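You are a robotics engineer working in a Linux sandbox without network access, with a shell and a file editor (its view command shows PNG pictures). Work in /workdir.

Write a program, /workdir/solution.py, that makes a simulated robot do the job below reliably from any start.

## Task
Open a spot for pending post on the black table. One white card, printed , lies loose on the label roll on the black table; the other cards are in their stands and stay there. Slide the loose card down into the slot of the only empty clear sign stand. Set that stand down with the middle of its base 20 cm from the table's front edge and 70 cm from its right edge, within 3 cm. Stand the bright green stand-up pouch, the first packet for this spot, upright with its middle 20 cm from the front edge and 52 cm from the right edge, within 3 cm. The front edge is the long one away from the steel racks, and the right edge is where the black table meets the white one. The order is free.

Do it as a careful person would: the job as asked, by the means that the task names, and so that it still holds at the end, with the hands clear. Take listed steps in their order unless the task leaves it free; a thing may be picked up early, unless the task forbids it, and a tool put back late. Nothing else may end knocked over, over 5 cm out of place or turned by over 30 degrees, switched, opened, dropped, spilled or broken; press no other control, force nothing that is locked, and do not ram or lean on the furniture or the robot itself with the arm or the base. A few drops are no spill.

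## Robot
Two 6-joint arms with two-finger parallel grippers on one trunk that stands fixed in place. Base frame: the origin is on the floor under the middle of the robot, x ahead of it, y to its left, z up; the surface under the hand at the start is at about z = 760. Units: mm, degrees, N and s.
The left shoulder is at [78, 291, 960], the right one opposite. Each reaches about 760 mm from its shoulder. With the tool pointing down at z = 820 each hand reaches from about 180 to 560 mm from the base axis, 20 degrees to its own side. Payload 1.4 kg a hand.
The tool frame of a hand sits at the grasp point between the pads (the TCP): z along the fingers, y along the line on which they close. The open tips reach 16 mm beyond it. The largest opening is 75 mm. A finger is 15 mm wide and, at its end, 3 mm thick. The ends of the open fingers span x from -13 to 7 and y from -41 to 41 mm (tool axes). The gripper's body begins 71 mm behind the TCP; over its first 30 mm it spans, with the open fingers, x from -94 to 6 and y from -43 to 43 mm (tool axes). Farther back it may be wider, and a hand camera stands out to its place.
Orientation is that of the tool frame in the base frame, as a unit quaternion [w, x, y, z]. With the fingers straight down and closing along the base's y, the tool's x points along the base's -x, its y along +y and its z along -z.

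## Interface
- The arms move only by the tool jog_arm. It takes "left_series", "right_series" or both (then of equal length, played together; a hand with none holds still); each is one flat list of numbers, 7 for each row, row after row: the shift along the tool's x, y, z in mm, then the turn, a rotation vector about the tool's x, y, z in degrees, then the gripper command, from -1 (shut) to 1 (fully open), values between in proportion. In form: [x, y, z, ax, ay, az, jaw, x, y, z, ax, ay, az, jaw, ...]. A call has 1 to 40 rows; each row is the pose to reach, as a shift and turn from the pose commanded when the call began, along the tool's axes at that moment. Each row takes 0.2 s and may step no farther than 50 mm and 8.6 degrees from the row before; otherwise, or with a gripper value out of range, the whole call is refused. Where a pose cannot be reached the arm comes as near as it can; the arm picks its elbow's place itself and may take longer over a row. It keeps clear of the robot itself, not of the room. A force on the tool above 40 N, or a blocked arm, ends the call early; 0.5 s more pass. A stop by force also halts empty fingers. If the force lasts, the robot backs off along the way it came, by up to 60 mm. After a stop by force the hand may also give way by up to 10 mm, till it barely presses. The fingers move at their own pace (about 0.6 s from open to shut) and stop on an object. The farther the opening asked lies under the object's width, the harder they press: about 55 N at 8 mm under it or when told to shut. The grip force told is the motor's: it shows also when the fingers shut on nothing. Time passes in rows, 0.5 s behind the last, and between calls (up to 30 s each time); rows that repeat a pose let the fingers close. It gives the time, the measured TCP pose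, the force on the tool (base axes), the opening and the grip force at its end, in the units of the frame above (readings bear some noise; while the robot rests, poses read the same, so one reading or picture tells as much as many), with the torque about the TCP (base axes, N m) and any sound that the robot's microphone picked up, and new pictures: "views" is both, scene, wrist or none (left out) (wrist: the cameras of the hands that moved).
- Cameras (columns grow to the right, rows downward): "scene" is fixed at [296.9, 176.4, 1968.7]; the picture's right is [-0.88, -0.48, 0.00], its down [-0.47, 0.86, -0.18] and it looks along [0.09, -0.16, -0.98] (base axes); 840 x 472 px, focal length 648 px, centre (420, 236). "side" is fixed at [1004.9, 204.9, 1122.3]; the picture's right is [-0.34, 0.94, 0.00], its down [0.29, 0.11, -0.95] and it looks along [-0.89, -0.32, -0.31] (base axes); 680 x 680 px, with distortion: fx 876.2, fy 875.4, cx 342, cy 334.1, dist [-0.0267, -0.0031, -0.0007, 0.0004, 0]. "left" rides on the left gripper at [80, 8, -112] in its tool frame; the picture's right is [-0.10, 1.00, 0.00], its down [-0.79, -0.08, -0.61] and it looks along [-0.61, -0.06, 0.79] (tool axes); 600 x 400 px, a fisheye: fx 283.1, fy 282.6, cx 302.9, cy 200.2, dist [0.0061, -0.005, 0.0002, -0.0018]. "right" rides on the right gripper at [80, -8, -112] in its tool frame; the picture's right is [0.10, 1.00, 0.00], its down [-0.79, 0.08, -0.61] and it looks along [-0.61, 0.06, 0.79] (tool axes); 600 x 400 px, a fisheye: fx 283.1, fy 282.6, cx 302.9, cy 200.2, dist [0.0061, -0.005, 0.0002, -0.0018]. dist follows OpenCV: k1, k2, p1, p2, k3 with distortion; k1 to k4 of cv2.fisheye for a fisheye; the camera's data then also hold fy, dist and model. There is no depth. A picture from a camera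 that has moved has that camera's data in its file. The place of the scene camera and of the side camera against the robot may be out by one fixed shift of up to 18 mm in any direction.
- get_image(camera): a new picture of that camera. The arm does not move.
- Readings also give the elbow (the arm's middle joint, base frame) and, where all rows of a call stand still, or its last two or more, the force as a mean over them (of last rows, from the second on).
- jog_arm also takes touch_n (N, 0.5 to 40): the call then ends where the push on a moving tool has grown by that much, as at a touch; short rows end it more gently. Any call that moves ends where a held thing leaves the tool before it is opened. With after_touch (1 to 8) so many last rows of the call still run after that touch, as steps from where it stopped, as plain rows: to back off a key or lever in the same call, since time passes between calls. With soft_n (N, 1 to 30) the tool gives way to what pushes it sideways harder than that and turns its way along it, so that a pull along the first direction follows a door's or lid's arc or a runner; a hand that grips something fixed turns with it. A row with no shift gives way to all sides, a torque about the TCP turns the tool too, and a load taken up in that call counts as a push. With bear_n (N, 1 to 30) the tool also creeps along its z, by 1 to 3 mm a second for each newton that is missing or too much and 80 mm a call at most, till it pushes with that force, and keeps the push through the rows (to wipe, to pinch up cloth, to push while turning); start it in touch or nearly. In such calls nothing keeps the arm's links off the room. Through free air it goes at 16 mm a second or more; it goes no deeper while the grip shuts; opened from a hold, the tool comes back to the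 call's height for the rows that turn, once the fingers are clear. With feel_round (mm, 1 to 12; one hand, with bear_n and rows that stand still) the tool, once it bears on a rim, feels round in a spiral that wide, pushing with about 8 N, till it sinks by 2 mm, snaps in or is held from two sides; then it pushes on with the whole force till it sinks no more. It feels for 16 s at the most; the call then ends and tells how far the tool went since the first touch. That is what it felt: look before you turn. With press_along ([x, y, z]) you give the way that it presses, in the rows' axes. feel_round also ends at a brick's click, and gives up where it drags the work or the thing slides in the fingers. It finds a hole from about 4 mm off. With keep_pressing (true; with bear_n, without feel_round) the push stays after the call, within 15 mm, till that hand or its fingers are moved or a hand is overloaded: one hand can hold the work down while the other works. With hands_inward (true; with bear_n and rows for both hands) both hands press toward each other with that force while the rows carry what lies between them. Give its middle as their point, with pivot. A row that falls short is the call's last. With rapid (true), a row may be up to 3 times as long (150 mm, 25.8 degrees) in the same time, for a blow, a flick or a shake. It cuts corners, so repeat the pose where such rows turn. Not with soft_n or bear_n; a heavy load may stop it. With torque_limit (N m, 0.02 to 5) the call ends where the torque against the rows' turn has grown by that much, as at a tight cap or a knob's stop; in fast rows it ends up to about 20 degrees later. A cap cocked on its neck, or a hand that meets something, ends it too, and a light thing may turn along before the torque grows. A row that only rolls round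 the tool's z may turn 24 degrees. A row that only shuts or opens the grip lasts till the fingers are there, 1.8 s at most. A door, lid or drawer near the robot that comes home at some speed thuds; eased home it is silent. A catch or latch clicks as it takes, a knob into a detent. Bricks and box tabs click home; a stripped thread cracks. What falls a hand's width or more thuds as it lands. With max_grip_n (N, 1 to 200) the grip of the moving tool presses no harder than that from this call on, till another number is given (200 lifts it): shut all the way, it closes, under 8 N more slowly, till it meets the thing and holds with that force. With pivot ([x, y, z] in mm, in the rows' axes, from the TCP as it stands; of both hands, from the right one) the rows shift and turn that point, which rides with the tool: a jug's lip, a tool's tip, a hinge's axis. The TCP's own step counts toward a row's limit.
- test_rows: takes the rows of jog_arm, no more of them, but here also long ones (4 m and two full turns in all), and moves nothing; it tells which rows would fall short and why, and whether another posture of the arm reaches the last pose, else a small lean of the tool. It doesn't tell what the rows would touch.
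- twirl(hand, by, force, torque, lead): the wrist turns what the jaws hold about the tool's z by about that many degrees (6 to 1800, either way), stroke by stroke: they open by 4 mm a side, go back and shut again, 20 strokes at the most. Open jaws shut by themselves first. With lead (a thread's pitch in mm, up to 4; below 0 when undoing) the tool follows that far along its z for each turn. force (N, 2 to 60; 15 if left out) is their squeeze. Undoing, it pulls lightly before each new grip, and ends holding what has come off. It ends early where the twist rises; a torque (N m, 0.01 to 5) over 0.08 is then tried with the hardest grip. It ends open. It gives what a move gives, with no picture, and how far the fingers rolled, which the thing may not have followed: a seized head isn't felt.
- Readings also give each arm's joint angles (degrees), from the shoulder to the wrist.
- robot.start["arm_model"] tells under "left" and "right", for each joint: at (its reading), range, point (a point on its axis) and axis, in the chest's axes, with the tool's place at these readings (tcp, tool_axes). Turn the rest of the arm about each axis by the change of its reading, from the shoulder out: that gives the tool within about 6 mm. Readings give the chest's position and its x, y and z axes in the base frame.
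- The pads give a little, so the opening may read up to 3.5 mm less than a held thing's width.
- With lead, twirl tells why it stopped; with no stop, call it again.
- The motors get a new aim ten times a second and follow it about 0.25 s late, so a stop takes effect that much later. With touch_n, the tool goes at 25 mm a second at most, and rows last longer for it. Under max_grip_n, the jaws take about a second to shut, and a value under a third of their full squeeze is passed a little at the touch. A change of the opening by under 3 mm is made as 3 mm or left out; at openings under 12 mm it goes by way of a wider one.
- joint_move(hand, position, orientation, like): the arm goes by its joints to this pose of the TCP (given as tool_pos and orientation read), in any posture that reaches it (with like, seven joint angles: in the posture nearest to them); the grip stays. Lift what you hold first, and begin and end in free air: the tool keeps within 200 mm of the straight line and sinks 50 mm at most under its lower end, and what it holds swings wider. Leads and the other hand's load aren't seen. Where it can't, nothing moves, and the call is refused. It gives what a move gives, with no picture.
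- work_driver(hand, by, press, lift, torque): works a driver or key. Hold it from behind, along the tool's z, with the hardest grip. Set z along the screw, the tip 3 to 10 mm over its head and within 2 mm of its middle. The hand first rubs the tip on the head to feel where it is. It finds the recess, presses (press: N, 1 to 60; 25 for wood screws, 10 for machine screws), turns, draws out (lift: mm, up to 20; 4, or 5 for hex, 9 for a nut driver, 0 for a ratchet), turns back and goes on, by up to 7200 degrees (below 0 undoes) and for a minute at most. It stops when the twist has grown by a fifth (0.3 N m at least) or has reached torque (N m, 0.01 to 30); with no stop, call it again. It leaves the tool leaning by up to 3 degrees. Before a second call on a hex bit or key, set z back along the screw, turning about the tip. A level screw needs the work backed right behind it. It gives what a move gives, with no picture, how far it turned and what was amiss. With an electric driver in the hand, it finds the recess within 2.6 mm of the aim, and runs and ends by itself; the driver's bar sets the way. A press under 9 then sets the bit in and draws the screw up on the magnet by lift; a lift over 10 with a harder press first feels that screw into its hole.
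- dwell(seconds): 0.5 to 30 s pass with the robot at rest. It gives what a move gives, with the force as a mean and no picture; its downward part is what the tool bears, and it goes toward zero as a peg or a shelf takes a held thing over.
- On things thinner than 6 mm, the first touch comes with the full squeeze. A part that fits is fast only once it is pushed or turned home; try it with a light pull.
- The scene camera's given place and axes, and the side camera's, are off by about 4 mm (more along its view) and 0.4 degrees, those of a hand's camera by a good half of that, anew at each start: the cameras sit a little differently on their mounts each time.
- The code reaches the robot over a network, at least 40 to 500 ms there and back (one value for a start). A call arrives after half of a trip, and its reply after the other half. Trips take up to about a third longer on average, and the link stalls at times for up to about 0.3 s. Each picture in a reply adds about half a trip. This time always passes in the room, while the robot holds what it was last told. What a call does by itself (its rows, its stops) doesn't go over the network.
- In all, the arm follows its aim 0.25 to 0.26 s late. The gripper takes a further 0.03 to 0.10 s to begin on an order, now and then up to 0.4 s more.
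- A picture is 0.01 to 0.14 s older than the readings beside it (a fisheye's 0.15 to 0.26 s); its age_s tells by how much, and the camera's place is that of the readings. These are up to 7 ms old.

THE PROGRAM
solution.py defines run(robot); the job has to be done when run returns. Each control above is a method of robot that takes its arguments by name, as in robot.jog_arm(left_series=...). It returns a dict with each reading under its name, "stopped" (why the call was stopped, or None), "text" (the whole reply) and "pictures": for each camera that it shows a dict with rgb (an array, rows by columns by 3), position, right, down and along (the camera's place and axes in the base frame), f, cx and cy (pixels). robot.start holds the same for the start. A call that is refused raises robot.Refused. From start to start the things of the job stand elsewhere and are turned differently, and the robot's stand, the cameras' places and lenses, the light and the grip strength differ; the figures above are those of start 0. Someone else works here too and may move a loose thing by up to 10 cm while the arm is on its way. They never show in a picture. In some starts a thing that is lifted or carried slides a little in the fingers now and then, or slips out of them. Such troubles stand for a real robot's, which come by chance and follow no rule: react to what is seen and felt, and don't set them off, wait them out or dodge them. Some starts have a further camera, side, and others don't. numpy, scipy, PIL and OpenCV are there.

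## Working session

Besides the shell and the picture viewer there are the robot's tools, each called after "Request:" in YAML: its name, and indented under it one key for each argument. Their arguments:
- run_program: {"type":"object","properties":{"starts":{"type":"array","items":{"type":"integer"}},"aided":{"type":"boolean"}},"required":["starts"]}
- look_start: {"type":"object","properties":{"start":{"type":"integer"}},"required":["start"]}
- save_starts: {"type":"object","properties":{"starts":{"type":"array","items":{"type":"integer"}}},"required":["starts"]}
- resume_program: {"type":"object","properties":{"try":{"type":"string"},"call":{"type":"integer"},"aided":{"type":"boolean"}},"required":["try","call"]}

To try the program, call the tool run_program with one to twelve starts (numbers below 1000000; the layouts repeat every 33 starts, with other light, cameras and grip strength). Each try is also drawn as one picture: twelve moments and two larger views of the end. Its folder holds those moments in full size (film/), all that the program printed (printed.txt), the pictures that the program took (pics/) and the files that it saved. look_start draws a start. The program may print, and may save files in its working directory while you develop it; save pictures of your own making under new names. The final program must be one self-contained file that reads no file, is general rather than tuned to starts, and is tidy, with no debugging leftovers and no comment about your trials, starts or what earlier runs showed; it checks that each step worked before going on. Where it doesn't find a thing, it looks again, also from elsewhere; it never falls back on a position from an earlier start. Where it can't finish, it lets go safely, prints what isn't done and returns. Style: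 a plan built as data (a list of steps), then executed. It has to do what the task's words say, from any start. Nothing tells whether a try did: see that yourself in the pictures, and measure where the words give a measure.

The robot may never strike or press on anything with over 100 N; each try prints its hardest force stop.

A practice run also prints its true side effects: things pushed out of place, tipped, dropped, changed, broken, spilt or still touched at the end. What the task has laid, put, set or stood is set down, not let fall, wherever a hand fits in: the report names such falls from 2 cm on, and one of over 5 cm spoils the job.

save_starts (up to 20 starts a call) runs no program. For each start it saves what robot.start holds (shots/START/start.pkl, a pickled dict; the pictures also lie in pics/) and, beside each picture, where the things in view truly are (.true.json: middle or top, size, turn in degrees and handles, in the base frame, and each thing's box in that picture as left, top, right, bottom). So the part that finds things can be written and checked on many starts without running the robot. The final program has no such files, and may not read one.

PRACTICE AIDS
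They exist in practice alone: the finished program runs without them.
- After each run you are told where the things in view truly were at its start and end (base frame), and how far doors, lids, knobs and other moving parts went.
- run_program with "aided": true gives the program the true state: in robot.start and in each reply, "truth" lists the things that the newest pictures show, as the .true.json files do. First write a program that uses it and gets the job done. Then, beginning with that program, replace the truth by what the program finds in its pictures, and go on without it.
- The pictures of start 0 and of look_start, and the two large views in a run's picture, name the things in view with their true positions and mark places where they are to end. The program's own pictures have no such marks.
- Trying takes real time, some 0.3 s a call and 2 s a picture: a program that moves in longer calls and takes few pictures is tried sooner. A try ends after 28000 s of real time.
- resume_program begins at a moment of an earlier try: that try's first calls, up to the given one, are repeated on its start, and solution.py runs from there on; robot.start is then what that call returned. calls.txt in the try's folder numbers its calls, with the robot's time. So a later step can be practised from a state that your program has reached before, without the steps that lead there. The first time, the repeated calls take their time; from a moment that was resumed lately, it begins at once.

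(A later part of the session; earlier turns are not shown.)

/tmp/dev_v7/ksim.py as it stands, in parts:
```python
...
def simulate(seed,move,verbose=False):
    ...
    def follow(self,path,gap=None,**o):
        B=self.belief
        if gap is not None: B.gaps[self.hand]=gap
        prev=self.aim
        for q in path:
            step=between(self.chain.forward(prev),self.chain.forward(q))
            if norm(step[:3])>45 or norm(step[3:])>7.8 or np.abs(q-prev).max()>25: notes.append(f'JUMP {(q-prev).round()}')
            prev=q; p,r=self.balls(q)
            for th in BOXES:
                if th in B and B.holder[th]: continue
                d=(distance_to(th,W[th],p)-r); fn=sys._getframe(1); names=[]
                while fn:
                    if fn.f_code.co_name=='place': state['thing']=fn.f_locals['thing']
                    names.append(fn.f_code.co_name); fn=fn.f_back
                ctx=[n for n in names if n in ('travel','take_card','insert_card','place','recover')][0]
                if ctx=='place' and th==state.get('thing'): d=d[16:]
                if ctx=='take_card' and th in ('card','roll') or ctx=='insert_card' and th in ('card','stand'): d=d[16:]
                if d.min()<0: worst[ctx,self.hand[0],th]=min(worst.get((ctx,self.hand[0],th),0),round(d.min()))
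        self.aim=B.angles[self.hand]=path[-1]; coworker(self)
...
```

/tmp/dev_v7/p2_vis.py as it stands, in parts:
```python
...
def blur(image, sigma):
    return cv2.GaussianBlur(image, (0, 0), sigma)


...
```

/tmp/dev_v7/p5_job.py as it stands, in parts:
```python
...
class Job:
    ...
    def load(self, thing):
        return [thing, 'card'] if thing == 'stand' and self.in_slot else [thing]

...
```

Request:
run_program:
  starts: [2001,2002,2003,2004,2005,2006,2007,2008,2009,2010,2011,2012]

```text
start 2001: the program ran to its end; ended at 146 s after 94 calls; force stops 0; side effects: none; picture: runs/019_start2001/film.png
truly, at the start (base frame, mm): status card middle [460.0, -120.0, 828.0], turned 90.0 degrees; pending sign stand slot top [422.0, 45.0, 767.0], turned 90.0 degrees; pending sign stand middle [340.0, 45.0, 786.0], turned 90.0 degrees; black table middle [679.0, 530.0, 380.0], turned -90.0 degrees; green stand-up pouch middle [293.0, -134.0, 830.0], turned -90.0 degrees; small kraft pending parcel middle [555.0, -440.0, 795.0], turned -88.0 degrees; label roll middle [450.0, -120.0, 793.0], turned -90.0 degrees; dented exception parcel middle [592.0, -615.0, 791.0], turned -95.0 degrees
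truly, at the end (base frame, mm): status card middle [504.0, 159.0, 793.0], turned 90.0 degrees; pending sign stand slot top [525.0, 159.0, 767.0], turned 90.0 degrees; pending sign stand middle [443.0, 159.0, 786.0], turned 90.0 degrees; black table middle [679.0, 530.0, 380.0], turned -90.0 degrees; green stand-up pouch middle [434.0, -20.0, 828.0]; small kraft pending parcel middle [555.0, -440.0, 795.0], turned -88.0 degrees
Done.

start 2002: the program ran to its end; ended at 152 s after 100 calls; force stops 0; side effects: none; picture: runs/019_start2002/film.png
truly, at the start (base frame, mm): status card middle [560.0, -170.0, 828.0], turned 90.0 degrees; pending sign stand slot top [550.0, 5.0, 767.0], turned 90.0 degrees; pending sign stand middle [468.0, 5.0, 786.0], turned 90.0 degrees; black table middle [779.0, 480.0, 380.0], turned -90.0 degrees; green stand-up pouch middle [466.0, -265.0, 830.0], turned -90.0 degrees; label roll middle [550.0, -170.0, 793.0], turned -90.0 degrees
truly, at the end (base frame, mm): status card middle [599.0, 111.0, 793.0], turned 92.0 degrees; pending sign stand slot top [620.0, 112.0, 767.0], turned 92.0 degrees; pending sign stand middle [538.0, 110.0, 786.0], turned 92.0 degrees; black table middle [779.0, 480.0, 380.0], turned -90.0 degrees; green stand-up pouch middle [536.0, -71.0, 828.0]
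Done.

start 2003: the program ran to its end; ended at 141 s after 98 calls; force stops 0; side effects: none; picture: runs/019_start2003/film.png
truly, at the start (base frame, mm): status card middle [510.0, -120.0, 828.0], turned 90.0 degrees; pending sign stand slot top [563.0, 36.0, 767.0], turned 90.0 degrees; pending sign stand middle [481.0, 36.0, 786.0], turned 90.0 degrees; black table middle [729.0, 530.0, 380.0], turned -90.0 degrees; green stand-up pouch middle [424.0, -206.0, 830.0], turned -90.0 degrees; label roll middle [500.0, -120.0, 793.0], turned -90.0 degrees; small kraft pending parcel middle [605.0, -440.0, 795.0], turned -88.0 degrees
truly, at the end (base frame, mm): status card middle [552.0, 164.0, 793.0], turned 92.0 degrees; pending sign stand slot top [574.0, 166.0, 767.0], turned 92.0 degrees; pending sign stand middle [491.0, 164.0, 786.0], turned 92.0 degrees; black table middle [729.0, 530.0, 380.0], turned -90.0 degrees; green stand-up pouch middle [479.0, -22.0, 828.0]; small kraft pending parcel middle [605.0, -440.0, 795.0], turned -88.0 degrees
Done.

start 2004: the program ran to its end; ended at 129 s after 93 calls; force stops 0; side effects: none; picture: runs/019_start2004/film.png
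truly, at the start (base frame, mm): status card middle [510.0, -120.0, 828.0], turned 90.0 degrees; pending sign stand slot top [458.0, 20.0, 767.0], turned 90.0 degrees; pending sign stand middle [376.0, 20.0, 786.0], turned 90.0 degrees; black table middle [729.0, 530.0, 380.0], turned -90.0 degrees; green stand-up pouch middle [362.0, -212.0, 830.0], turned -90.0 degrees; label roll middle [500.0, -120.0, 793.0], turned -90.0 degrees; small kraft pending parcel middle [605.0, -440.0, 795.0], turned -88.0 degrees; dented exception parcel middle [642.0, -615.0, 791.0], turned -95.0 degrees
truly, at the end (base frame, mm): status card middle [556.0, 159.0, 793.0], turned 89.0 degrees; pending sign stand slot top [578.0, 158.0, 767.0], turned 89.0 degrees; pending sign stand middle [495.0, 159.0, 786.0], turned 89.0 degrees; black table middle [729.0, 530.0, 380.0], turned -90.0 degrees; green stand-up pouch middle [487.0, -22.0, 828.0]
Done.

start 2005: the program ran to its end; ended at 149 s after 96 calls; force stops 0; side effects: none; picture: runs/019_start2005/film.png
truly, at the start (base frame, mm): status card middle [560.0, -170.0, 828.0], turned 90.0 degrees; pending sign stand slot top [572.0, 3.0, 767.0], turned 90.0 degrees; pending sign stand middle [490.0, 3.0, 786.0], turned 90.0 degrees; black table middle [779.0, 480.0, 380.0], turned -90.0 degrees; green stand-up pouch middle [438.0, -205.0, 830.0], turned -90.0 degrees; label roll middle [550.0, -170.0, 793.0], turned -90.0 degrees
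truly, at the end (base frame, mm): status card middle [600.0, 109.0, 793.0], turned 91.0 degrees; pending sign stand slot top [621.0, 108.0, 767.0], turned 91.0 degrees; pending sign stand middle [539.0, 107.0, 786.0], turned 91.0 degrees; black table middle [779.0, 480.0, 380.0], turned -90.0 degrees; green stand-up pouch middle [534.0, -78.0, 828.0]
Done.

start 2006: the program ran to its end; ended at 137 s after 93 calls; force stops 0; side effects: none; picture: runs/019_start2006/film.png
truly, at the start (base frame, mm): status card middle [460.0, -120.0, 828.0], turned 90.0 degrees; pending sign stand slot top [426.0, 31.0, 767.0], turned 90.0 degrees; pending sign stand middle [344.0, 31.0, 786.0], turned 90.0 degrees; black table middle [679.0, 530.0, 380.0], turned -90.0 degrees; green stand-up pouch middle [295.0, -218.0, 830.0], turned -90.0 degrees; small kraft pending parcel middle [555.0, -440.0, 795.0], turned -88.0 degrees; label roll middle [450.0, -120.0, 793.0], turned -90.0 degrees; dented exception parcel middle [592.0, -615.0, 791.0], turned -95.0 degrees
truly, at the end (base frame, mm): status card middle [502.0, 158.0, 793.0], turned 90.0 degrees; pending sign stand slot top [523.0, 157.0, 767.0], turned 90.0 degrees; pending sign stand middle [441.0, 158.0, 786.0], turned 90.0 degrees; black table middle [679.0, 530.0, 380.0], turned -90.0 degrees; green stand-up pouch middle [440.0, -24.0, 828.0]; small kraft pending parcel middle [555.0, -440.0, 795.0], turned -88.0 degrees
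Done.

start 2007: the program ran to its end; ended at 135 s after 96 calls; force stops 0; side effects: none; picture: runs/019_start2007/film.png
truly, at the start (base frame, mm): status card middle [560.0, -120.0, 828.0], turned 90.0 degrees; pending sign stand slot top [510.0, 54.0, 767.0], turned 90.0 degrees; pending sign stand middle [428.0, 54.0, 786.0], turned 90.0 degrees; black table middle [779.0, 530.0, 380.0], turned -90.0 degrees; green stand-up pouch middle [404.0, -156.0, 830.0], turned -90.0 degrees; label roll middle [550.0, -120.0, 793.0], turned -90.0 degrees
truly, at the end (base frame, mm): status card middle [605.0, 149.0, 793.0], turned 89.0 degrees; pending sign stand slot top [626.0, 150.0, 767.0], turned 89.0 degrees; pending sign stand middle [544.0, 151.0, 786.0], turned 89.0 degrees; black table middle [779.0, 530.0, 380.0], turned -90.0 degrees; green stand-up pouch middle [529.0, -22.0, 828.0]
Done.

start 2008: the program ran to its end; ended at 144 s after 94 calls; force stops 0; side effects: none; picture: runs/019_start2008/film.png
truly, at the start (base frame, mm): status card middle [510.0, -120.0, 828.0], turned 90.0 degrees; pending sign stand slot top [533.0, 54.0, 767.0], turned 90.0 degrees; pending sign stand middle [451.0, 54.0, 786.0], turned 90.0 degrees; black table middle [729.0, 530.0, 380.0], turned -90.0 degrees; green stand-up pouch middle [397.0, -180.0, 830.0], turned -90.0 degrees; label roll middle [500.0, -120.0, 793.0], turned -90.0 degrees
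truly, at the end (base frame, mm): status card middle [553.0, 160.0, 793.0], turned 90.0 degrees; pending sign stand slot top [575.0, 159.0, 767.0], turned 90.0 degrees; pending sign stand middle [492.0, 160.0, 786.0], turned 90.0 degrees; black table middle [729.0, 530.0, 380.0], turned -90.0 degrees; green stand-up pouch middle [483.0, -18.0, 828.0]
Done.

start 2009: the program ran to its end; ended at 142 s after 95 calls; force stops 0; side effects: none; picture: runs/019_start2009/film.png
truly, at the start (base frame, mm): status card middle [510.0, -120.0, 828.0], turned 90.0 degrees; pending sign stand slot top [528.0, 54.0, 767.0], turned 90.0 degrees; pending sign stand middle [446.0, 54.0, 786.0], turned 90.0 degrees; black table middle [729.0, 530.0, 380.0], turned -90.0 degrees; green stand-up pouch middle [397.0, -200.0, 830.0], turned -90.0 degrees; label roll middle [500.0, -120.0, 793.0], turned -90.0 degrees
truly, at the end (base frame, mm): status card middle [555.0, 161.0, 793.0], turned 90.0 degrees; pending sign stand slot top [576.0, 161.0, 767.0], turned 90.0 degrees; pending sign stand middle [494.0, 161.0, 786.0], turned 90.0 degrees; black table middle [729.0, 530.0, 380.0], turned -90.0 degrees; green stand-up pouch middle [486.0, -18.0, 828.0]; small kraft pending parcel middle [605.0, -440.0, 795.0], turned -88.0 degrees
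Done.

start 2010: the program ran to its end; ended at 160 s after 93 calls; force stops 0; side effects: none; picture: runs/019_start2010/film.png
truly, at the start (base frame, mm): status card middle [510.0, -120.0, 828.0], turned 90.0 degrees; pending sign stand slot top [497.0, 54.0, 767.0], turned 90.0 degrees; pending sign stand middle [415.0, 54.0, 786.0], turned 90.0 degrees; black table middle [729.0, 530.0, 380.0], turned -90.0 degrees; green stand-up pouch middle [397.0, -217.0, 830.0], turned -90.0 degrees; label roll middle [500.0, -120.0, 793.0], turned -90.0 degrees; small kraft pending parcel middle [605.0, -440.0, 795.0], turned -88.0 degrees; dented exception parcel middle [642.0, -615.0, 791.0], turned -95.0 degrees
truly, at the end (base frame, mm): status card middle [555.0, 155.0, 793.0], turned 90.0 degrees; pending sign stand slot top [577.0, 154.0, 767.0], turned 90.0 degrees; pending sign stand middle [495.0, 155.0, 786.0], turned 90.0 degrees; black table middle [729.0, 530.0, 380.0], turned -90.0 degrees; green stand-up pouch middle [486.0, -25.0, 828.0]; small kraft pending parcel middle [605.0, -440.0, 795.0], turned -88.0 degrees
Done.

start 2011: the program ran to its end; ended at 141 s after 90 calls; force stops 0; side effects: none; picture: runs/019_start2011/film.png
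truly, at the start (base frame, mm): status card middle [510.0, -170.0, 828.0], turned 90.0 degrees; pending sign stand slot top [487.0, -12.0, 767.0], turned 90.0 degrees; pending sign stand middle [405.0, -12.0, 786.0], turned 90.0 degrees; black table middle [729.0, 480.0, 380.0], turned -90.0 degrees; green stand-up pouch middle [391.0, -192.0, 830.0], turned -90.0 degrees; label roll middle [500.0, -170.0, 793.0], turned -90.0 degrees; small kraft pending parcel middle [605.0, -490.0, 795.0], turned -88.0 degrees
truly, at the end (base frame, mm): status card middle [555.0, 108.0, 793.0], turned 91.0 degrees; pending sign stand slot top [576.0, 108.0, 767.0], turned 91.0 degrees; pending sign stand middle [494.0, 107.0, 786.0], turned 91.0 degrees; black table middle [729.0, 480.0, 380.0], turned -90.0 degrees; green stand-up pouch middle [488.0, -71.0, 828.0]
Done.

start 2012: the program ran to its end; ended at 128 s after 92 calls; force stops 0; side effects: none; picture: runs/019_start2012/film.png
truly, at the start (base frame, mm): status card middle [560.0, -70.0, 828.0], turned 90.0 degrees; pending sign stand slot top [553.0, 109.0, 767.0], turned 90.0 degrees; pending sign stand middle [471.0, 109.0, 786.0], turned 90.0 degrees; black table middle [779.0, 580.0, 380.0], turned -90.0 degrees; green stand-up pouch middle [436.0, -158.0, 830.0], turned -90.0 degrees; label roll middle [550.0, -70.0, 793.0], turned -90.0 degrees; small kraft pending parcel middle [655.0, -390.0, 795.0], turned -88.0 degrees
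truly, at the end (base frame, mm): status card middle [604.0, 210.0, 793.0], turned 90.0 degrees; pending sign stand slot top [625.0, 209.0, 767.0], turned 90.0 degrees; pending sign stand middle [543.0, 209.0, 786.0], turned 90.0 degrees; black table middle [779.0, 580.0, 380.0], turned -90.0 degrees; green stand-up pouch middle [534.0, 26.0, 828.0]
Done.
```

View /workdir/runs/019_start2007/film.png

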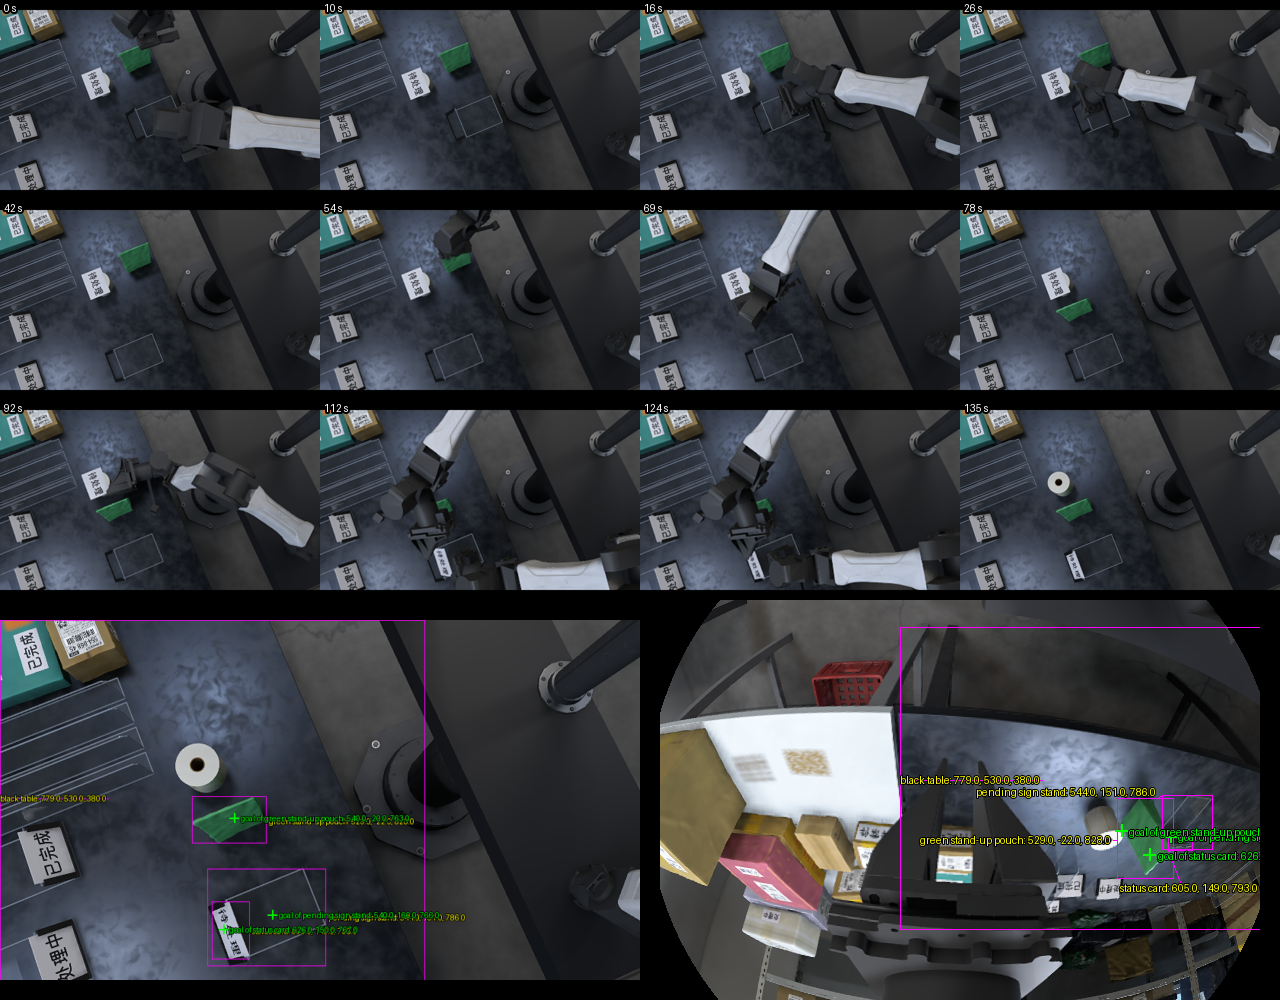

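```bash
cd /workdir; cp solution.py /tmp/solution_019.py; for r in runs/019_start*; do echo "$(basename $r): $(cat $r/printed.txt | tr '\n' '|')"; done; ls runs/019_start2007 runs/019_start2007/film; ls runs/019_start2007/pics | tail -8
```

```text
019_start2001: Done.|
019_start2002: Done.|
019_start2003: Done.|
019_start2004: Done.|
019_start2005: Done.|
019_start2006: Done.|
019_start2007: Done.|
019_start2008: Done.|
019_start2009: Done.|
019_start2010: Done.|
019_start2011: Done.|
019_start2012: Done.|
runs/019_start2007:
calls.txt
film
film.png
pics
printed.txt
solution.py

runs/019_start2007/film:
00_0s.png
01_10s.png
02_16s.png
03_26s.png
04_42s.png
05_54s.png
06_69s.png
07_78s.png
08_92s.png
09_112s.png
10_124s.png
11_135s.png
104_right.json
104_right.png
108_left.json
108_left.png
109_right.json
109_right.png
113_scene.json
113_scene.png
```

```bash
cd /workdir && rm -f /tmp/m.png && cat > dev/last.py <<'EOF'
import glob,sys,cv2,numpy as np,os
tiles=[]
for r in sorted(glob.glob(f'/workdir/runs/{sys.argv[1]}_start*')):
    f=sorted(glob.glob(r+'/pics/*_right.png'),key=lambda p:int(os.path.basename(p).split('_')[0]))[-1]
    im=cv2.imread(f)[0:220,150:450].copy(); cv2.putText(im,r.split('start')[1],(4,16),0,0.55,(0,255,255),1); tiles.append(im)
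while len(tiles)%4: tiles.append(tiles[0]*0)
cv2.imwrite('/tmp/m.png',np.vstack([np.hstack(tiles[i:i+4]) for i in range(0,len(tiles),4)]))
EOF
python3 dev/last.py 019
```

```text
(no output)
```

View /tmp/m.png

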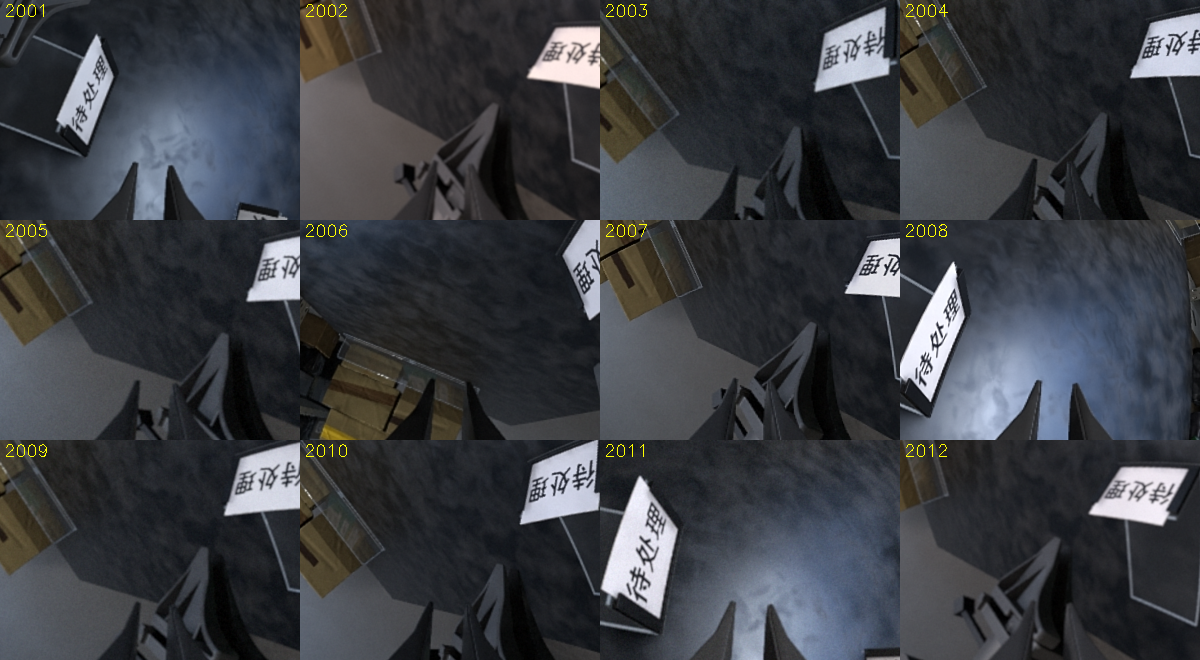

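```bash
cd /workdir && rm -f /tmp/m.png && cat > dev/last.py <<'EOF'
import glob,sys,cv2,numpy as np,os
tiles=[]
for r in sorted(glob.glob(f'/workdir/runs/{sys.argv[1]}_start*')):
    f=sorted(glob.glob(r+'/pics/*_right.png'),key=lambda p:int(os.path.basename(p).split('_')[0]))[-1]
    im=cv2.imread(f); w=cv2.blur(im.min(2).astype(np.float32),(61,61)); w[220:]=0; x,y=cv2.minMaxLoc(w)[3]
    im=np.pad(im,((100,100),(100,100),(0,0)))[y:y+200,x:x+200].copy(); cv2.putText(im,r.split('start')[1],(4,194),0,0.55,(0,255,255),1); tiles.append(im)
while len(tiles)%6: tiles.append(tiles[0]*0)
cv2.imwrite('/tmp/m.png',np.vstack([np.hstack(tiles[i:i+6]) for i in range(0,len(tiles),6)]))
EOF
python3 dev/last.py 019
```

```text
(no output)
```

View /tmp/m.png

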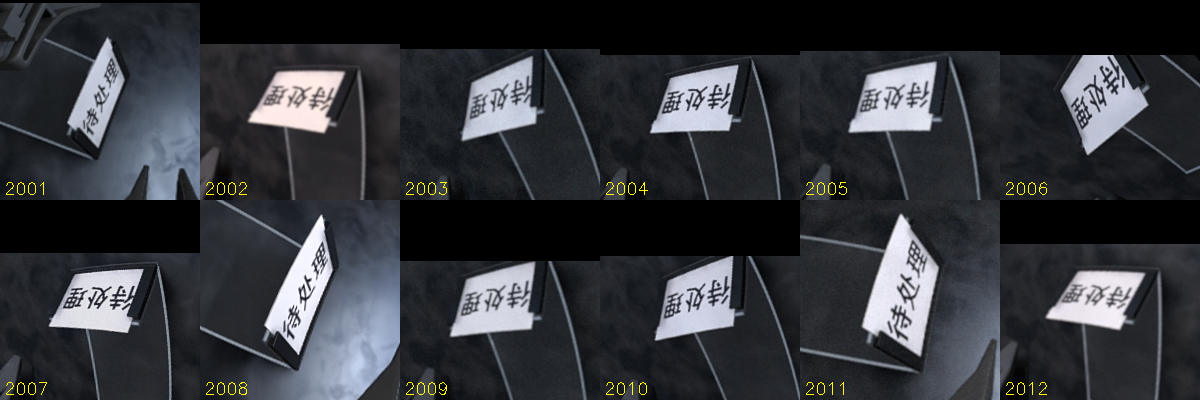

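```bash
cd /workdir/dev && sed 's/if d.min()<0: worst/if d.min()<0: print("HIT",th,round(d.min()),int(d.argmin()),p[d.argmin()].round(),W[th][:3,3].round(),self.tool_at(q)[:3,3].round(),names[:3],file=sys.stderr); worst/' ksim.py > /tmp/ksim_v.py && cat > /tmp/k4.py <<'EOF'
import sys; sys.path[:0]=['/workdir/dev','/tmp']
import ksim_v
ksim_v.simulate(int(sys.argv[1]),sys.argv[2])
EOF
python3 /tmp/k4.py 924 pouch; python3 /tmp/k4.py 927 pouch; grep -n -A28 'def reach_for' p5_job.py
```

```text
924 [ 290. -540.] ['moved pouch [-17.  51.] 6', 'stand[0. 0. 0.]', 'pouch[0. 0. 0.]'] {('place', 'l', 'pouch'): -6} ['Done.']  4s
927 [ 240. -540.] ['moved pouch [28. 36.] 1', 'stand[0. 0. 0.]', 'pouch[0. 0. 0.]'] {('place', 'l', 'pouch'): -11} ['Done.']  5s
284:    def reach_for(self, thing, target):
285-        """Brings a hand up to a thing, starting over for as long as things turn out to have moved."""
286-        for _ in range(4):
287-            if self.room_for(thing, [target]) < 0:
288-                raise Failed(f'the spot for the {thing} is not free')
289-            grasp = self.choose_grasp(thing, target)
290-            arm = self.arms[grasp.hand]
291-            self.look_out(OTHER[arm.hand])
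292-            aimed = self.belief[thing] @ grasp.frame
293-            self.travel(arm, arm.solve(aimed @ back(grasp.approach + 20), arm.chain.at), gap=grasp.gap)
294-            for nearer in (True, False):
295-                view = self.view(arm.hand)
296-                if nearer and thing not in self.glance('scene'):
297-                    self.belief.loosen(thing, (15, 15, 0, 0, 0, 4))
298-                if not self.find(view, thing):
299-                    raise Failed(f'lost sight of the {thing}')
300-                before, aimed = aimed, self.belief[thing] @ grasp.frame
301-                if norm(between(before, aimed)) > 22:
302-                    break
303-                if self.clearance(arm, arm.solve(aimed), grasp.gap, self.load(thing)) < -4:
304-                    break
305-                if not nearer:
306-                    return grasp
307-                arm.line(aimed @ back(grasp.approach), step=12)
308-        raise Failed(f'the {thing} does not stay in place')
309-
310-    def check_held(self, arm, thing):
311-        if arm.gap < 1.2 or not self.find(self.view(arm.hand), thing):
312-            raise Failed(f'the {thing} is not in the hand')HIT pouch -2 15 [388. -15. 854.] [375. -47. 760.] [447.  67. 824.] ['line', 'place', 'attempt']
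HIT pouch -3 15 [394. -15. 846.] [375. -47. 760.] [454.  67. 816.] ['line', 'place', 'attempt']
HIT pouch -4 15 [400. -15. 837.] [375. -47. 760.] [460.  67. 808.] ['line', 'place', 'attempt']
HIT pouch -4 15 [407. -15. 829.] [375. -47. 760.] [467.  67. 800.] ['line', 'place', 'attempt']
HIT pouch -6 15 [420. -15. 845.] [375. -47. 760.] [467.  67. 805.] ['carry', 'place', 'attempt']
HIT pouch -6 15 [420. -15. 850.] [375. -47. 760.] [467.  67. 810.] ['carry', 'place', 'attempt']
HIT pouch -4 15 [420. -15. 855.] [375. -47. 760.] [467.  67. 815.] ['carry', 'place', 'attempt']
HIT pouch 0 15 [420. -15. 860.] [375. -47. 760.] [467.  67. 821.] ['carry', 'place', 'attempt']
HIT pouch -3 22 [332. -48. 895.] [358. -73. 760.] [406.  32. 849.] ['line', 'reach_for', 'place']
HIT pouch -3 22 [338. -48. 887.] [358. -73. 760.] [412.  32. 841.] ['line', 'reach_for', 'place']
HIT pouch -3 23 [368. -48. 897.] [358. -73. 760.] [419.  32. 833.] ['line', 'place', 'attempt']
HIT pouch -8 15 [365. -50. 854.] [358. -73. 760.] [425.  32. 824.] ['line', 'place', 'attempt']
HIT pouch -10 15 [372. -50. 846.] [358. -73. 760.] [431.  32. 816.] ['line', 'place', 'attempt']
HIT pouch -10 15 [378. -50. 837.] [358. -73. 760.] [438.  32. 808.] ['line', 'place', 'attempt']
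HIT pouch -11 22 [370. -48. 846.] [358. -73. 760.] [444.  32. 800.] ['line', 'place', 'attempt']
HIT pouch -11 22 [370. -48. 851.] [358. -73. 760.] [444.  32. 805.] ['carry', 'place', 'attempt']
HIT pouch -11 15 [397. -50. 850.] [358. -73. 760.] [444.  32. 810.] ['carry', 'place', 'attempt']
HIT pouch -7 15 [397. -50. 855.] [358. -73. 760.] [444.  32. 815.] ['carry', 'place', 'attempt']
HIT pouch -4 23 [394. -48. 885.] [358. -73. 760.] [444.  32. 821.] ['carry', 'place', 'attempt']
HIT pouch -4 23 [394. -48. 890.] [358. -73. 760.] [444.  32. 826.] ['carry', 'place', 'attempt']
HIT pouch -4 23 [394. -48. 890.] [358. -73. 760.] [444.  32. 826.] ['carry', 'place', 'attempt']
```

Request:
run_program:
  starts: [17,21,31,101,606,707,2013,2014,2015,2016,2017,2018]

```text
start 17: the program ran to its end; ended at 185 s after 98 calls; force stops 0; side effects: none; picture: runs/020_start17/film.png
truly, at the start (base frame, mm): status card middle [560.0, -70.0, 828.0], turned 90.0 degrees; pending sign stand slot top [607.0, 90.0, 767.0], turned 90.0 degrees; pending sign stand middle [525.0, 90.0, 786.0], turned 90.0 degrees; black table middle [779.0, 580.0, 380.0], turned -90.0 degrees; green stand-up pouch middle [449.0, -127.0, 830.0], turned -90.0 degrees; label roll middle [550.0, -70.0, 793.0], turned -90.0 degrees
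truly, at the end (base frame, mm): status card middle [598.0, 224.0, 793.0], turned 94.0 degrees; pending sign stand slot top [619.0, 225.0, 767.0], turned 94.0 degrees; pending sign stand middle [537.0, 219.0, 786.0], turned 94.0 degrees; black table middle [779.0, 580.0, 380.0], turned -90.0 degrees; green stand-up pouch middle [533.0, 28.0, 828.0]
Done.

start 21: the program ran to its end; ended at 131 s after 102 calls; force stops 0; side effects: none; picture: runs/020_start21/film.png
truly, at the start (base frame, mm): status card middle [460.0, -120.0, 828.0], turned 90.0 degrees; pending sign stand slot top [422.0, 45.0, 767.0], turned 90.0 degrees; pending sign stand middle [340.0, 45.0, 786.0], turned 90.0 degrees; black table middle [679.0, 530.0, 380.0], turned -90.0 degrees; green stand-up pouch middle [293.0, -134.0, 830.0], turned -90.0 degrees; label roll middle [450.0, -120.0, 793.0], turned -90.0 degrees; small kraft pending parcel middle [555.0, -440.0, 795.0], turned -88.0 degrees; dented exception parcel middle [592.0, -615.0, 791.0], turned -95.0 degrees
truly, at the end (base frame, mm): status card middle [501.0, 160.0, 793.0], turned 90.0 degrees; pending sign stand slot top [522.0, 158.0, 767.0], turned 90.0 degrees; pending sign stand middle [440.0, 159.0, 786.0], turned 90.0 degrees; black table middle [679.0, 530.0, 380.0], turned -90.0 degrees; green stand-up pouch middle [435.0, -13.0, 828.0]; small kraft pending parcel middle [555.0, -440.0, 795.0], turned -88.0 degrees
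Done.

start 31: the program ran to its end; ended at 174 s after 116 calls; force stops 0; side effects: none; picture: runs/020_start31/film.png
truly, at the start (base frame, mm): status card middle [510.0, -170.0, 828.0], turned 90.0 degrees; pending sign stand slot top [487.0, -12.0, 767.0], turned 90.0 degrees; pending sign stand middle [405.0, -12.0, 786.0], turned 90.0 degrees; black table middle [729.0, 480.0, 380.0], turned -90.0 degrees; green stand-up pouch middle [391.0, -192.0, 830.0], turned -90.0 degrees; label roll middle [500.0, -170.0, 793.0], turned -90.0 degrees
truly, at the end (base frame, mm): status card middle [554.0, 108.0, 793.0], turned 90.0 degrees; pending sign stand slot top [575.0, 108.0, 767.0], turned 90.0 degrees; pending sign stand middle [493.0, 108.0, 786.0], turned 90.0 degrees; black table middle [729.0, 480.0, 380.0], turned -90.0 degrees; green stand-up pouch middle [480.0, -64.0, 828.0]
Trouble: the pouch slid in the fingers
Done.

start 101: the program ran to its end; ended at 291 s after 215 calls; force stops 0; side effects: none; picture: runs/020_start101/film.png
truly, at the start (base frame, mm): status card middle [560.0, -120.0, 828.0], turned 90.0 degrees; pending sign stand slot top [551.0, 59.0, 767.0], turned 90.0 degrees; pending sign stand middle [469.0, 59.0, 786.0], turned 90.0 degrees; black table middle [779.0, 530.0, 380.0], turned -90.0 degrees; green stand-up pouch middle [425.0, -124.0, 830.0], turned -90.0 degrees; label roll middle [550.0, -120.0, 793.0], turned -90.0 degrees
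truly, at the end (base frame, mm): status card middle [521.0, -83.0, 794.0], turned 12.0 degrees; pending sign stand slot top [623.0, 153.0, 767.0], turned 90.0 degrees; pending sign stand middle [540.0, 153.0, 786.0], turned 90.0 degrees; black table middle [779.0, 530.0, 380.0], turned -90.0 degrees; green stand-up pouch middle [535.0, -32.0, 828.0]
Trouble: could not find the card
Trouble: could not find the card
Trouble: could not find the card
Trouble: could not find the card
Trouble: could not find the card
Trouble: could not find the card
Trouble: could not find the card
Trouble: the card is not in the slot
Trouble: the card is not in the slot
Not done: bring the card to the stand; slide the card into the slot; get the card all the way down

start 606: the program ran to its end; ended at 150 s after 93 calls; force stops 0; side effects: none; picture: runs/020_start606/film.png
truly, at the start (base frame, mm): status card middle [460.0, -120.0, 828.0], turned 90.0 degrees; pending sign stand slot top [423.0, 51.0, 767.0], turned 90.0 degrees; pending sign stand middle [341.0, 51.0, 786.0], turned 90.0 degrees; black table middle [679.0, 530.0, 380.0], turned -90.0 degrees; green stand-up pouch middle [279.0, -195.0, 830.0], turned -90.0 degrees; label roll middle [450.0, -120.0, 793.0], turned -90.0 degrees; small kraft pending parcel middle [555.0, -440.0, 795.0], turned -88.0 degrees
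truly, at the end (base frame, mm): status card middle [500.0, 158.0, 793.0], turned 91.0 degrees; pending sign stand slot top [521.0, 157.0, 767.0], turned 91.0 degrees; pending sign stand middle [439.0, 157.0, 786.0], turned 91.0 degrees; black table middle [679.0, 530.0, 380.0], turned -90.0 degrees; green stand-up pouch middle [436.0, -25.0, 828.0]; small kraft pending parcel middle [555.0, -440.0, 795.0], turned -88.0 degrees
Done.

start 707: the program ran to its end; ended at 181 s after 111 calls; force stops 0; side effects: none; picture: runs/020_start707/film.png
truly, at the start (base frame, mm): status card middle [510.0, -170.0, 828.0], turned 90.0 degrees; pending sign stand slot top [460.0, -15.0, 767.0], turned 90.0 degrees; pending sign stand middle [378.0, -15.0, 786.0], turned 90.0 degrees; black table middle [729.0, 480.0, 380.0], turned -90.0 degrees; green stand-up pouch middle [335.0, -231.0, 830.0], turned -90.0 degrees; label roll middle [500.0, -170.0, 793.0], turned -90.0 degrees; small kraft pending parcel middle [605.0, -490.0, 795.0], turned -88.0 degrees
truly, at the end (base frame, mm): status card middle [553.0, 106.0, 793.0], turned 90.0 degrees; pending sign stand slot top [575.0, 105.0, 767.0], turned 90.0 degrees; pending sign stand middle [492.0, 105.0, 786.0], turned 90.0 degrees; black table middle [729.0, 480.0, 380.0], turned -90.0 degrees; green stand-up pouch middle [485.0, -73.0, 828.0]
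Trouble: the pouch slid in the fingers
Done.

start 2013: the program ran to its end; ended at 145 s after 90 calls; force stops 0; side effects: none; picture: runs/020_start2013/film.png
truly, at the start (base frame, mm): status card middle [510.0, -120.0, 828.0], turned 90.0 degrees; pending sign stand slot top [495.0, 58.0, 767.0], turned 90.0 degrees; pending sign stand middle [413.0, 58.0, 786.0], turned 90.0 degrees; black table middle [729.0, 530.0, 380.0], turned -90.0 degrees; green stand-up pouch middle [391.0, -104.0, 830.0], turned -90.0 degrees; label roll middle [500.0, -120.0, 793.0], turned -90.0 degrees; small kraft pending parcel middle [605.0, -440.0, 795.0], turned -88.0 degrees
truly, at the end (base frame, mm): status card middle [554.0, 158.0, 793.0], turned 90.0 degrees; pending sign stand slot top [575.0, 157.0, 767.0], turned 90.0 degrees; pending sign stand middle [493.0, 158.0, 786.0], turned 90.0 degrees; black table middle [729.0, 530.0, 380.0], turned -90.0 degrees; green stand-up pouch middle [484.0, -22.0, 828.0]; small kraft pending parcel middle [605.0, -440.0, 795.0], turned -88.0 degrees
Done.

start 2014: the program ran to its end; ended at 141 s after 100 calls; force stops 0; side effects: none; picture: runs/020_start2014/film.png
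truly, at the start (base frame, mm): status card middle [460.0, -120.0, 828.0], turned 90.0 degrees; pending sign stand slot top [476.0, 53.0, 767.0], turned 90.0 degrees; pending sign stand middle [394.0, 53.0, 786.0], turned 90.0 degrees; black table middle [679.0, 530.0, 380.0], turned -90.0 degrees; green stand-up pouch middle [336.0, -105.0, 830.0], turned -90.0 degrees; label roll middle [450.0, -120.0, 793.0], turned -90.0 degrees; small kraft pending parcel middle [555.0, -440.0, 795.0], turned -88.0 degrees; dented exception parcel middle [592.0, -615.0, 791.0], turned -95.0 degrees
truly, at the end (base frame, mm): status card middle [500.0, 161.0, 793.0], turned 90.0 degrees; pending sign stand slot top [521.0, 162.0, 767.0], turned 90.0 degrees; pending sign stand middle [439.0, 162.0, 786.0], turned 90.0 degrees; black table middle [679.0, 530.0, 380.0], turned -90.0 degrees; green stand-up pouch middle [436.0, -20.0, 828.0]; small kraft pending parcel middle [555.0, -440.0, 795.0], turned -88.0 degrees; label roll middle [450.0, -120.0, 793.0], turned -90.0 degrees
Done.

start 2015: the program ran to its end; ended at 184 s after 108 calls; force stops 0; side effects: none; picture: runs/020_start2015/film.png
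truly, at the start (base frame, mm): status card middle [560.0, -120.0, 828.0], turned 90.0 degrees; pending sign stand slot top [551.0, 59.0, 767.0], turned 90.0 degrees; pending sign stand middle [469.0, 59.0, 786.0], turned 90.0 degrees; black table middle [779.0, 530.0, 380.0], turned -90.0 degrees; green stand-up pouch middle [425.0, -124.0, 830.0], turned -90.0 degrees; label roll middle [550.0, -120.0, 793.0], turned -90.0 degrees
truly, at the end (base frame, mm): status card middle [599.0, 158.0, 793.0], turned 90.0 degrees; pending sign stand slot top [620.0, 158.0, 767.0], turned 90.0 degrees; pending sign stand middle [538.0, 159.0, 786.0], turned 90.0 degrees; black table middle [779.0, 530.0, 380.0], turned -90.0 degrees; green stand-up pouch middle [525.0, -21.0, 828.0]
Trouble: the pouch slid in the fingers
Done.

start 2016: the program ran to its end; ended at 129 s after 99 calls; force stops 0; side effects: none; picture: runs/020_start2016/film.png
truly, at the start (base frame, mm): status card middle [460.0, -120.0, 828.0], turned 90.0 degrees; pending sign stand slot top [471.0, 33.0, 767.0], turned 90.0 degrees; pending sign stand middle [389.0, 33.0, 786.0], turned 90.0 degrees; black table middle [679.0, 530.0, 380.0], turned -90.0 degrees; green stand-up pouch middle [328.0, -105.0, 830.0], turned -90.0 degrees; label roll middle [450.0, -120.0, 793.0], turned -90.0 degrees; small kraft pending parcel middle [555.0, -440.0, 795.0], turned -88.0 degrees; dented exception parcel middle [592.0, -615.0, 791.0], turned -95.0 degrees
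truly, at the end (base frame, mm): status card middle [500.0, 165.0, 793.0], turned 92.0 degrees; pending sign stand slot top [521.0, 165.0, 767.0], turned 92.0 degrees; pending sign stand middle [439.0, 162.0, 786.0], turned 92.0 degrees; black table middle [679.0, 530.0, 380.0], turned -90.0 degrees; green stand-up pouch middle [428.0, -17.0, 828.0]; small kraft pending parcel middle [555.0, -440.0, 795.0], turned -88.0 degrees
Done.

start 2017: the program ran to its end; ended at 168 s after 109 calls; force stops 0; side effects: none; picture: runs/020_start2017/film.png
truly, at the start (base frame, mm): status card middle [560.0, -70.0, 828.0], turned 90.0 degrees; pending sign stand slot top [571.0, 75.0, 767.0], turned 90.0 degrees; pending sign stand middle [489.0, 75.0, 786.0], turned 90.0 degrees; black table middle [779.0, 580.0, 380.0], turned -90.0 degrees; green stand-up pouch middle [441.0, -77.0, 830.0], turned -90.0 degrees; label roll middle [550.0, -70.0, 793.0], turned -90.0 degrees
truly, at the end (base frame, mm): status card middle [606.0, 213.0, 793.0], turned 89.0 degrees; pending sign stand slot top [627.0, 212.0, 767.0], turned 89.0 degrees; pending sign stand middle [545.0, 213.0, 786.0], turned 89.0 degrees; black table middle [779.0, 580.0, 380.0], turned -90.0 degrees; green stand-up pouch middle [536.0, 30.0, 828.0]
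Trouble: the pouch slid in the fingers
Done.

start 2018: the program ran to its end; ended at 131 s after 93 calls; force stops 0; side effects: none; picture: runs/020_start2018/film.png
truly, at the start (base frame, mm): status card middle [510.0, -170.0, 828.0], turned 90.0 degrees; pending sign stand slot top [459.0, -10.0, 767.0], turned 90.0 degrees; pending sign stand middle [377.0, -10.0, 786.0], turned 90.0 degrees; black table middle [729.0, 480.0, 380.0], turned -90.0 degrees; green stand-up pouch middle [379.0, -188.0, 830.0], turned -90.0 degrees; label roll middle [500.0, -170.0, 793.0], turned -90.0 degrees; small kraft pending parcel middle [605.0, -490.0, 795.0], turned -88.0 degrees
truly, at the end (base frame, mm): status card middle [550.0, 106.0, 793.0], turned 90.0 degrees; pending sign stand slot top [572.0, 105.0, 767.0], turned 90.0 degrees; pending sign stand middle [489.0, 105.0, 786.0], turned 90.0 degrees; black table middle [729.0, 480.0, 380.0], turned -90.0 degrees; green stand-up pouch middle [489.0, -79.0, 828.0]; label roll middle [500.0, -170.0, 793.0], turned -90.0 degrees; small kraft pending parcel middle [605.0, -490.0, 795.0], turned -88.0 degrees
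Done.
```

View /workdir/runs/020_start101/film.png

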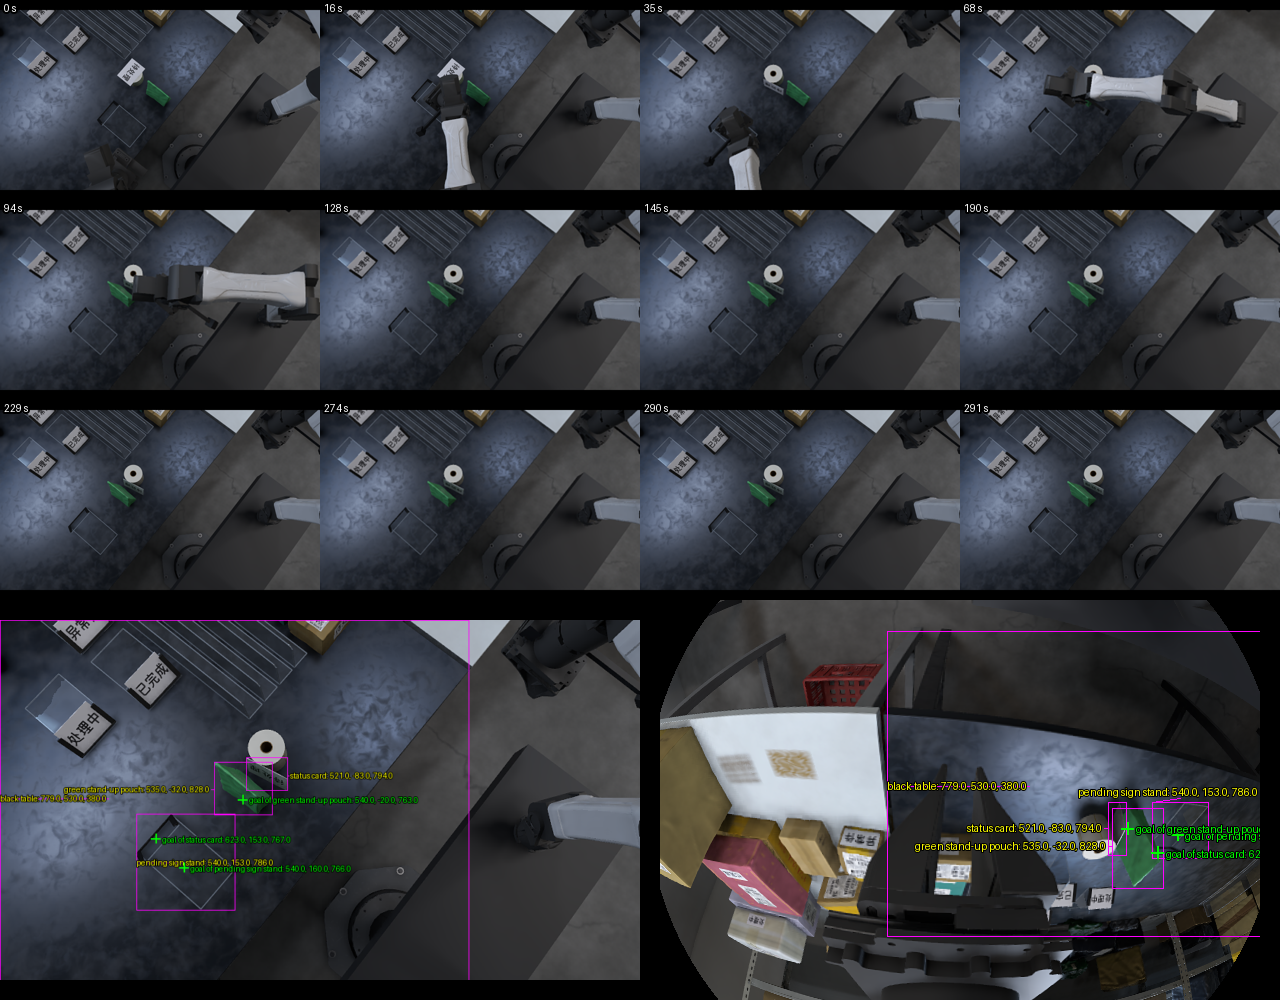

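```bash
cd /workdir; ls runs/020_start101/pics | grep png | sort -n | head -40 | tr '\n' ' '; head -75 runs/020_start101/calls.txt | cut -c1-150
```

```text
000_left.png 000_right.png 000_scene.png 000_side.png 006_scene.png 007_right.png 008_scene.png 009_left.png 012_left.png 013_scene.png 015_left.png 016_scene.png 018_left.png 024_left.png 025_scene.png 031_left.png 032_right.png 037_left.png 039_scene.png 041_right.png 042_scene.png 044_right.png 050_right.png 051_scene.png 059_right.png 060_left.png 065_right.png 068_scene.png 069_scene.png 070_right.png 071_left.png 073_right.png 077_left.png 080_right.png 084_left.png 088_right.png 092_left.png 094_scene.png 095_scene.png 096_right.png 1 0.8 s joint_move
2 3.7 s jog_arm
3 4.6 s joint_move
4 5.6 s jog_arm
5 5.7 s get_image
6 7.3 s get_image
7 7.8 s get_image
8 8.2 s get_image
9 13.2 s jog_arm
10 13.3 s get_image
11 13.5 s get_image
12 15.4 s jog_arm
13 15.6 s get_image
14 15.7 s get_image
15 17.9 s jog_arm
16 18.1 s get_image
17 19.8 s jog_arm
18 20.8 s jog_arm
19 21.6 s jog_arm
20 23.4 s jog_arm
21 23.5 s get_image
22 23.7 s get_image
23 25.5 s jog_arm
24 26.7 s jog_arm
25 27.9 s jog_arm
26 28.9 s jog_arm
27 29.1 s get_image
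28 29.3 s get_image
29 31.8 s jog_arm
30 32.8 s jog_arm
31 34.8 s jog_arm
32 34.9 s get_image
33 39.7 s jog_arm
34 39.8 s get_image
35 44.1 s jog_arm
36 44.2 s get_image
37 44.4 s get_image
38 46.4 s jog_arm
39 46.5 s get_image
40 48.7 s jog_arm
41 52.7 s jog_arm
42 53.5 s jog_arm
43 55.1 s jog_arm
44 55.2 s get_image
45 55.5 s get_image
46 57.9 s jog_arm
47 59.2 s jog_arm
48 60.4 s jog_arm
49 61.6 s jog_arm
50 62.8 s jog_arm
51 63.9 s jog_arm
52 64.0 s get_image
53 64.2 s get_image
54 66.4 s jog_arm
55 67.6 s jog_arm
56 70.0 s jog_arm
57 70.2 s get_image
58 75.3 s jog_arm
59 75.4 s get_image
60 76.0 s get_image
61 77.1 s get_image
62 77.6 s get_image
63 79.0 s jog_arm
64 79.2 s get_image
65 80.7 s jog_arm
66 81.9 s jog_arm
67 82.0 s get_image
68 83.5 s jog_arm
69 85.1 s jog_arm
70 85.2 s get_image
71 87.1 s jog_arm
72 88.6 s jog_arm
73 88.7 s get_image
74 90.4 s jog_arm
75 94.1 s jog_arm
```

```bash
cd /workdir && rm -f /tmp/m.png && python3 - <<'EOF'
import cv2,numpy as np
d='runs/020_start101/pics/'
def sc(n):
    im=cv2.imread(d+n+'.png')[130:380,220:470]; im=cv2.resize(im,(330,330),interpolation=cv2.INTER_CUBIC); im=cv2.convertScaleAbs(im,alpha=1.5); cv2.putText(im,n,(4,16),0,0.55,(0,255,255),1); return im
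def h(n):
    im=cv2.resize(cv2.imread(d+n+'.png'),(440,293),interpolation=cv2.INTER_AREA); cv2.putText(im,n,(4,16),0,0.55,(0,255,255),1); return im
cv2.imwrite('/tmp/m.png',np.vstack([np.hstack([sc(n+'_scene') for n in ('008','013','016','025')]),np.hstack([h(n+'_left') for n in ('012','015','018')]),np.hstack([h(n) for n in ('024_left','031_left','032_right')])]))
EOF
for n in 012 015 018 024 031; do python3 -c "
import json;d=json.load(open('runs/020_start101/pics/${n}_left.json'));print('$n',{k:d[k] for k in d if k in('position','along','t')})"; done
```

```text
012 {'position': [414.4, 131.8, 950.0], 'along': [0.4001, -0.5838, -0.7065]}
015 {'position': [492.0, 101.2, 954.6], 'along': [0.4064, -0.5806, -0.7055]}
018 {'position': [518.5, 90.2, 943.1], 'along': [0.4044, -0.5778, -0.7089]}
024 {'position': [552.1, 91.4, 923.8], 'along': [0.3831, -0.5784, -0.7202]}
031 {'position': [532.1, 229.3, 926.2], 'along': [0.3958, -0.583, -0.7095]}
```

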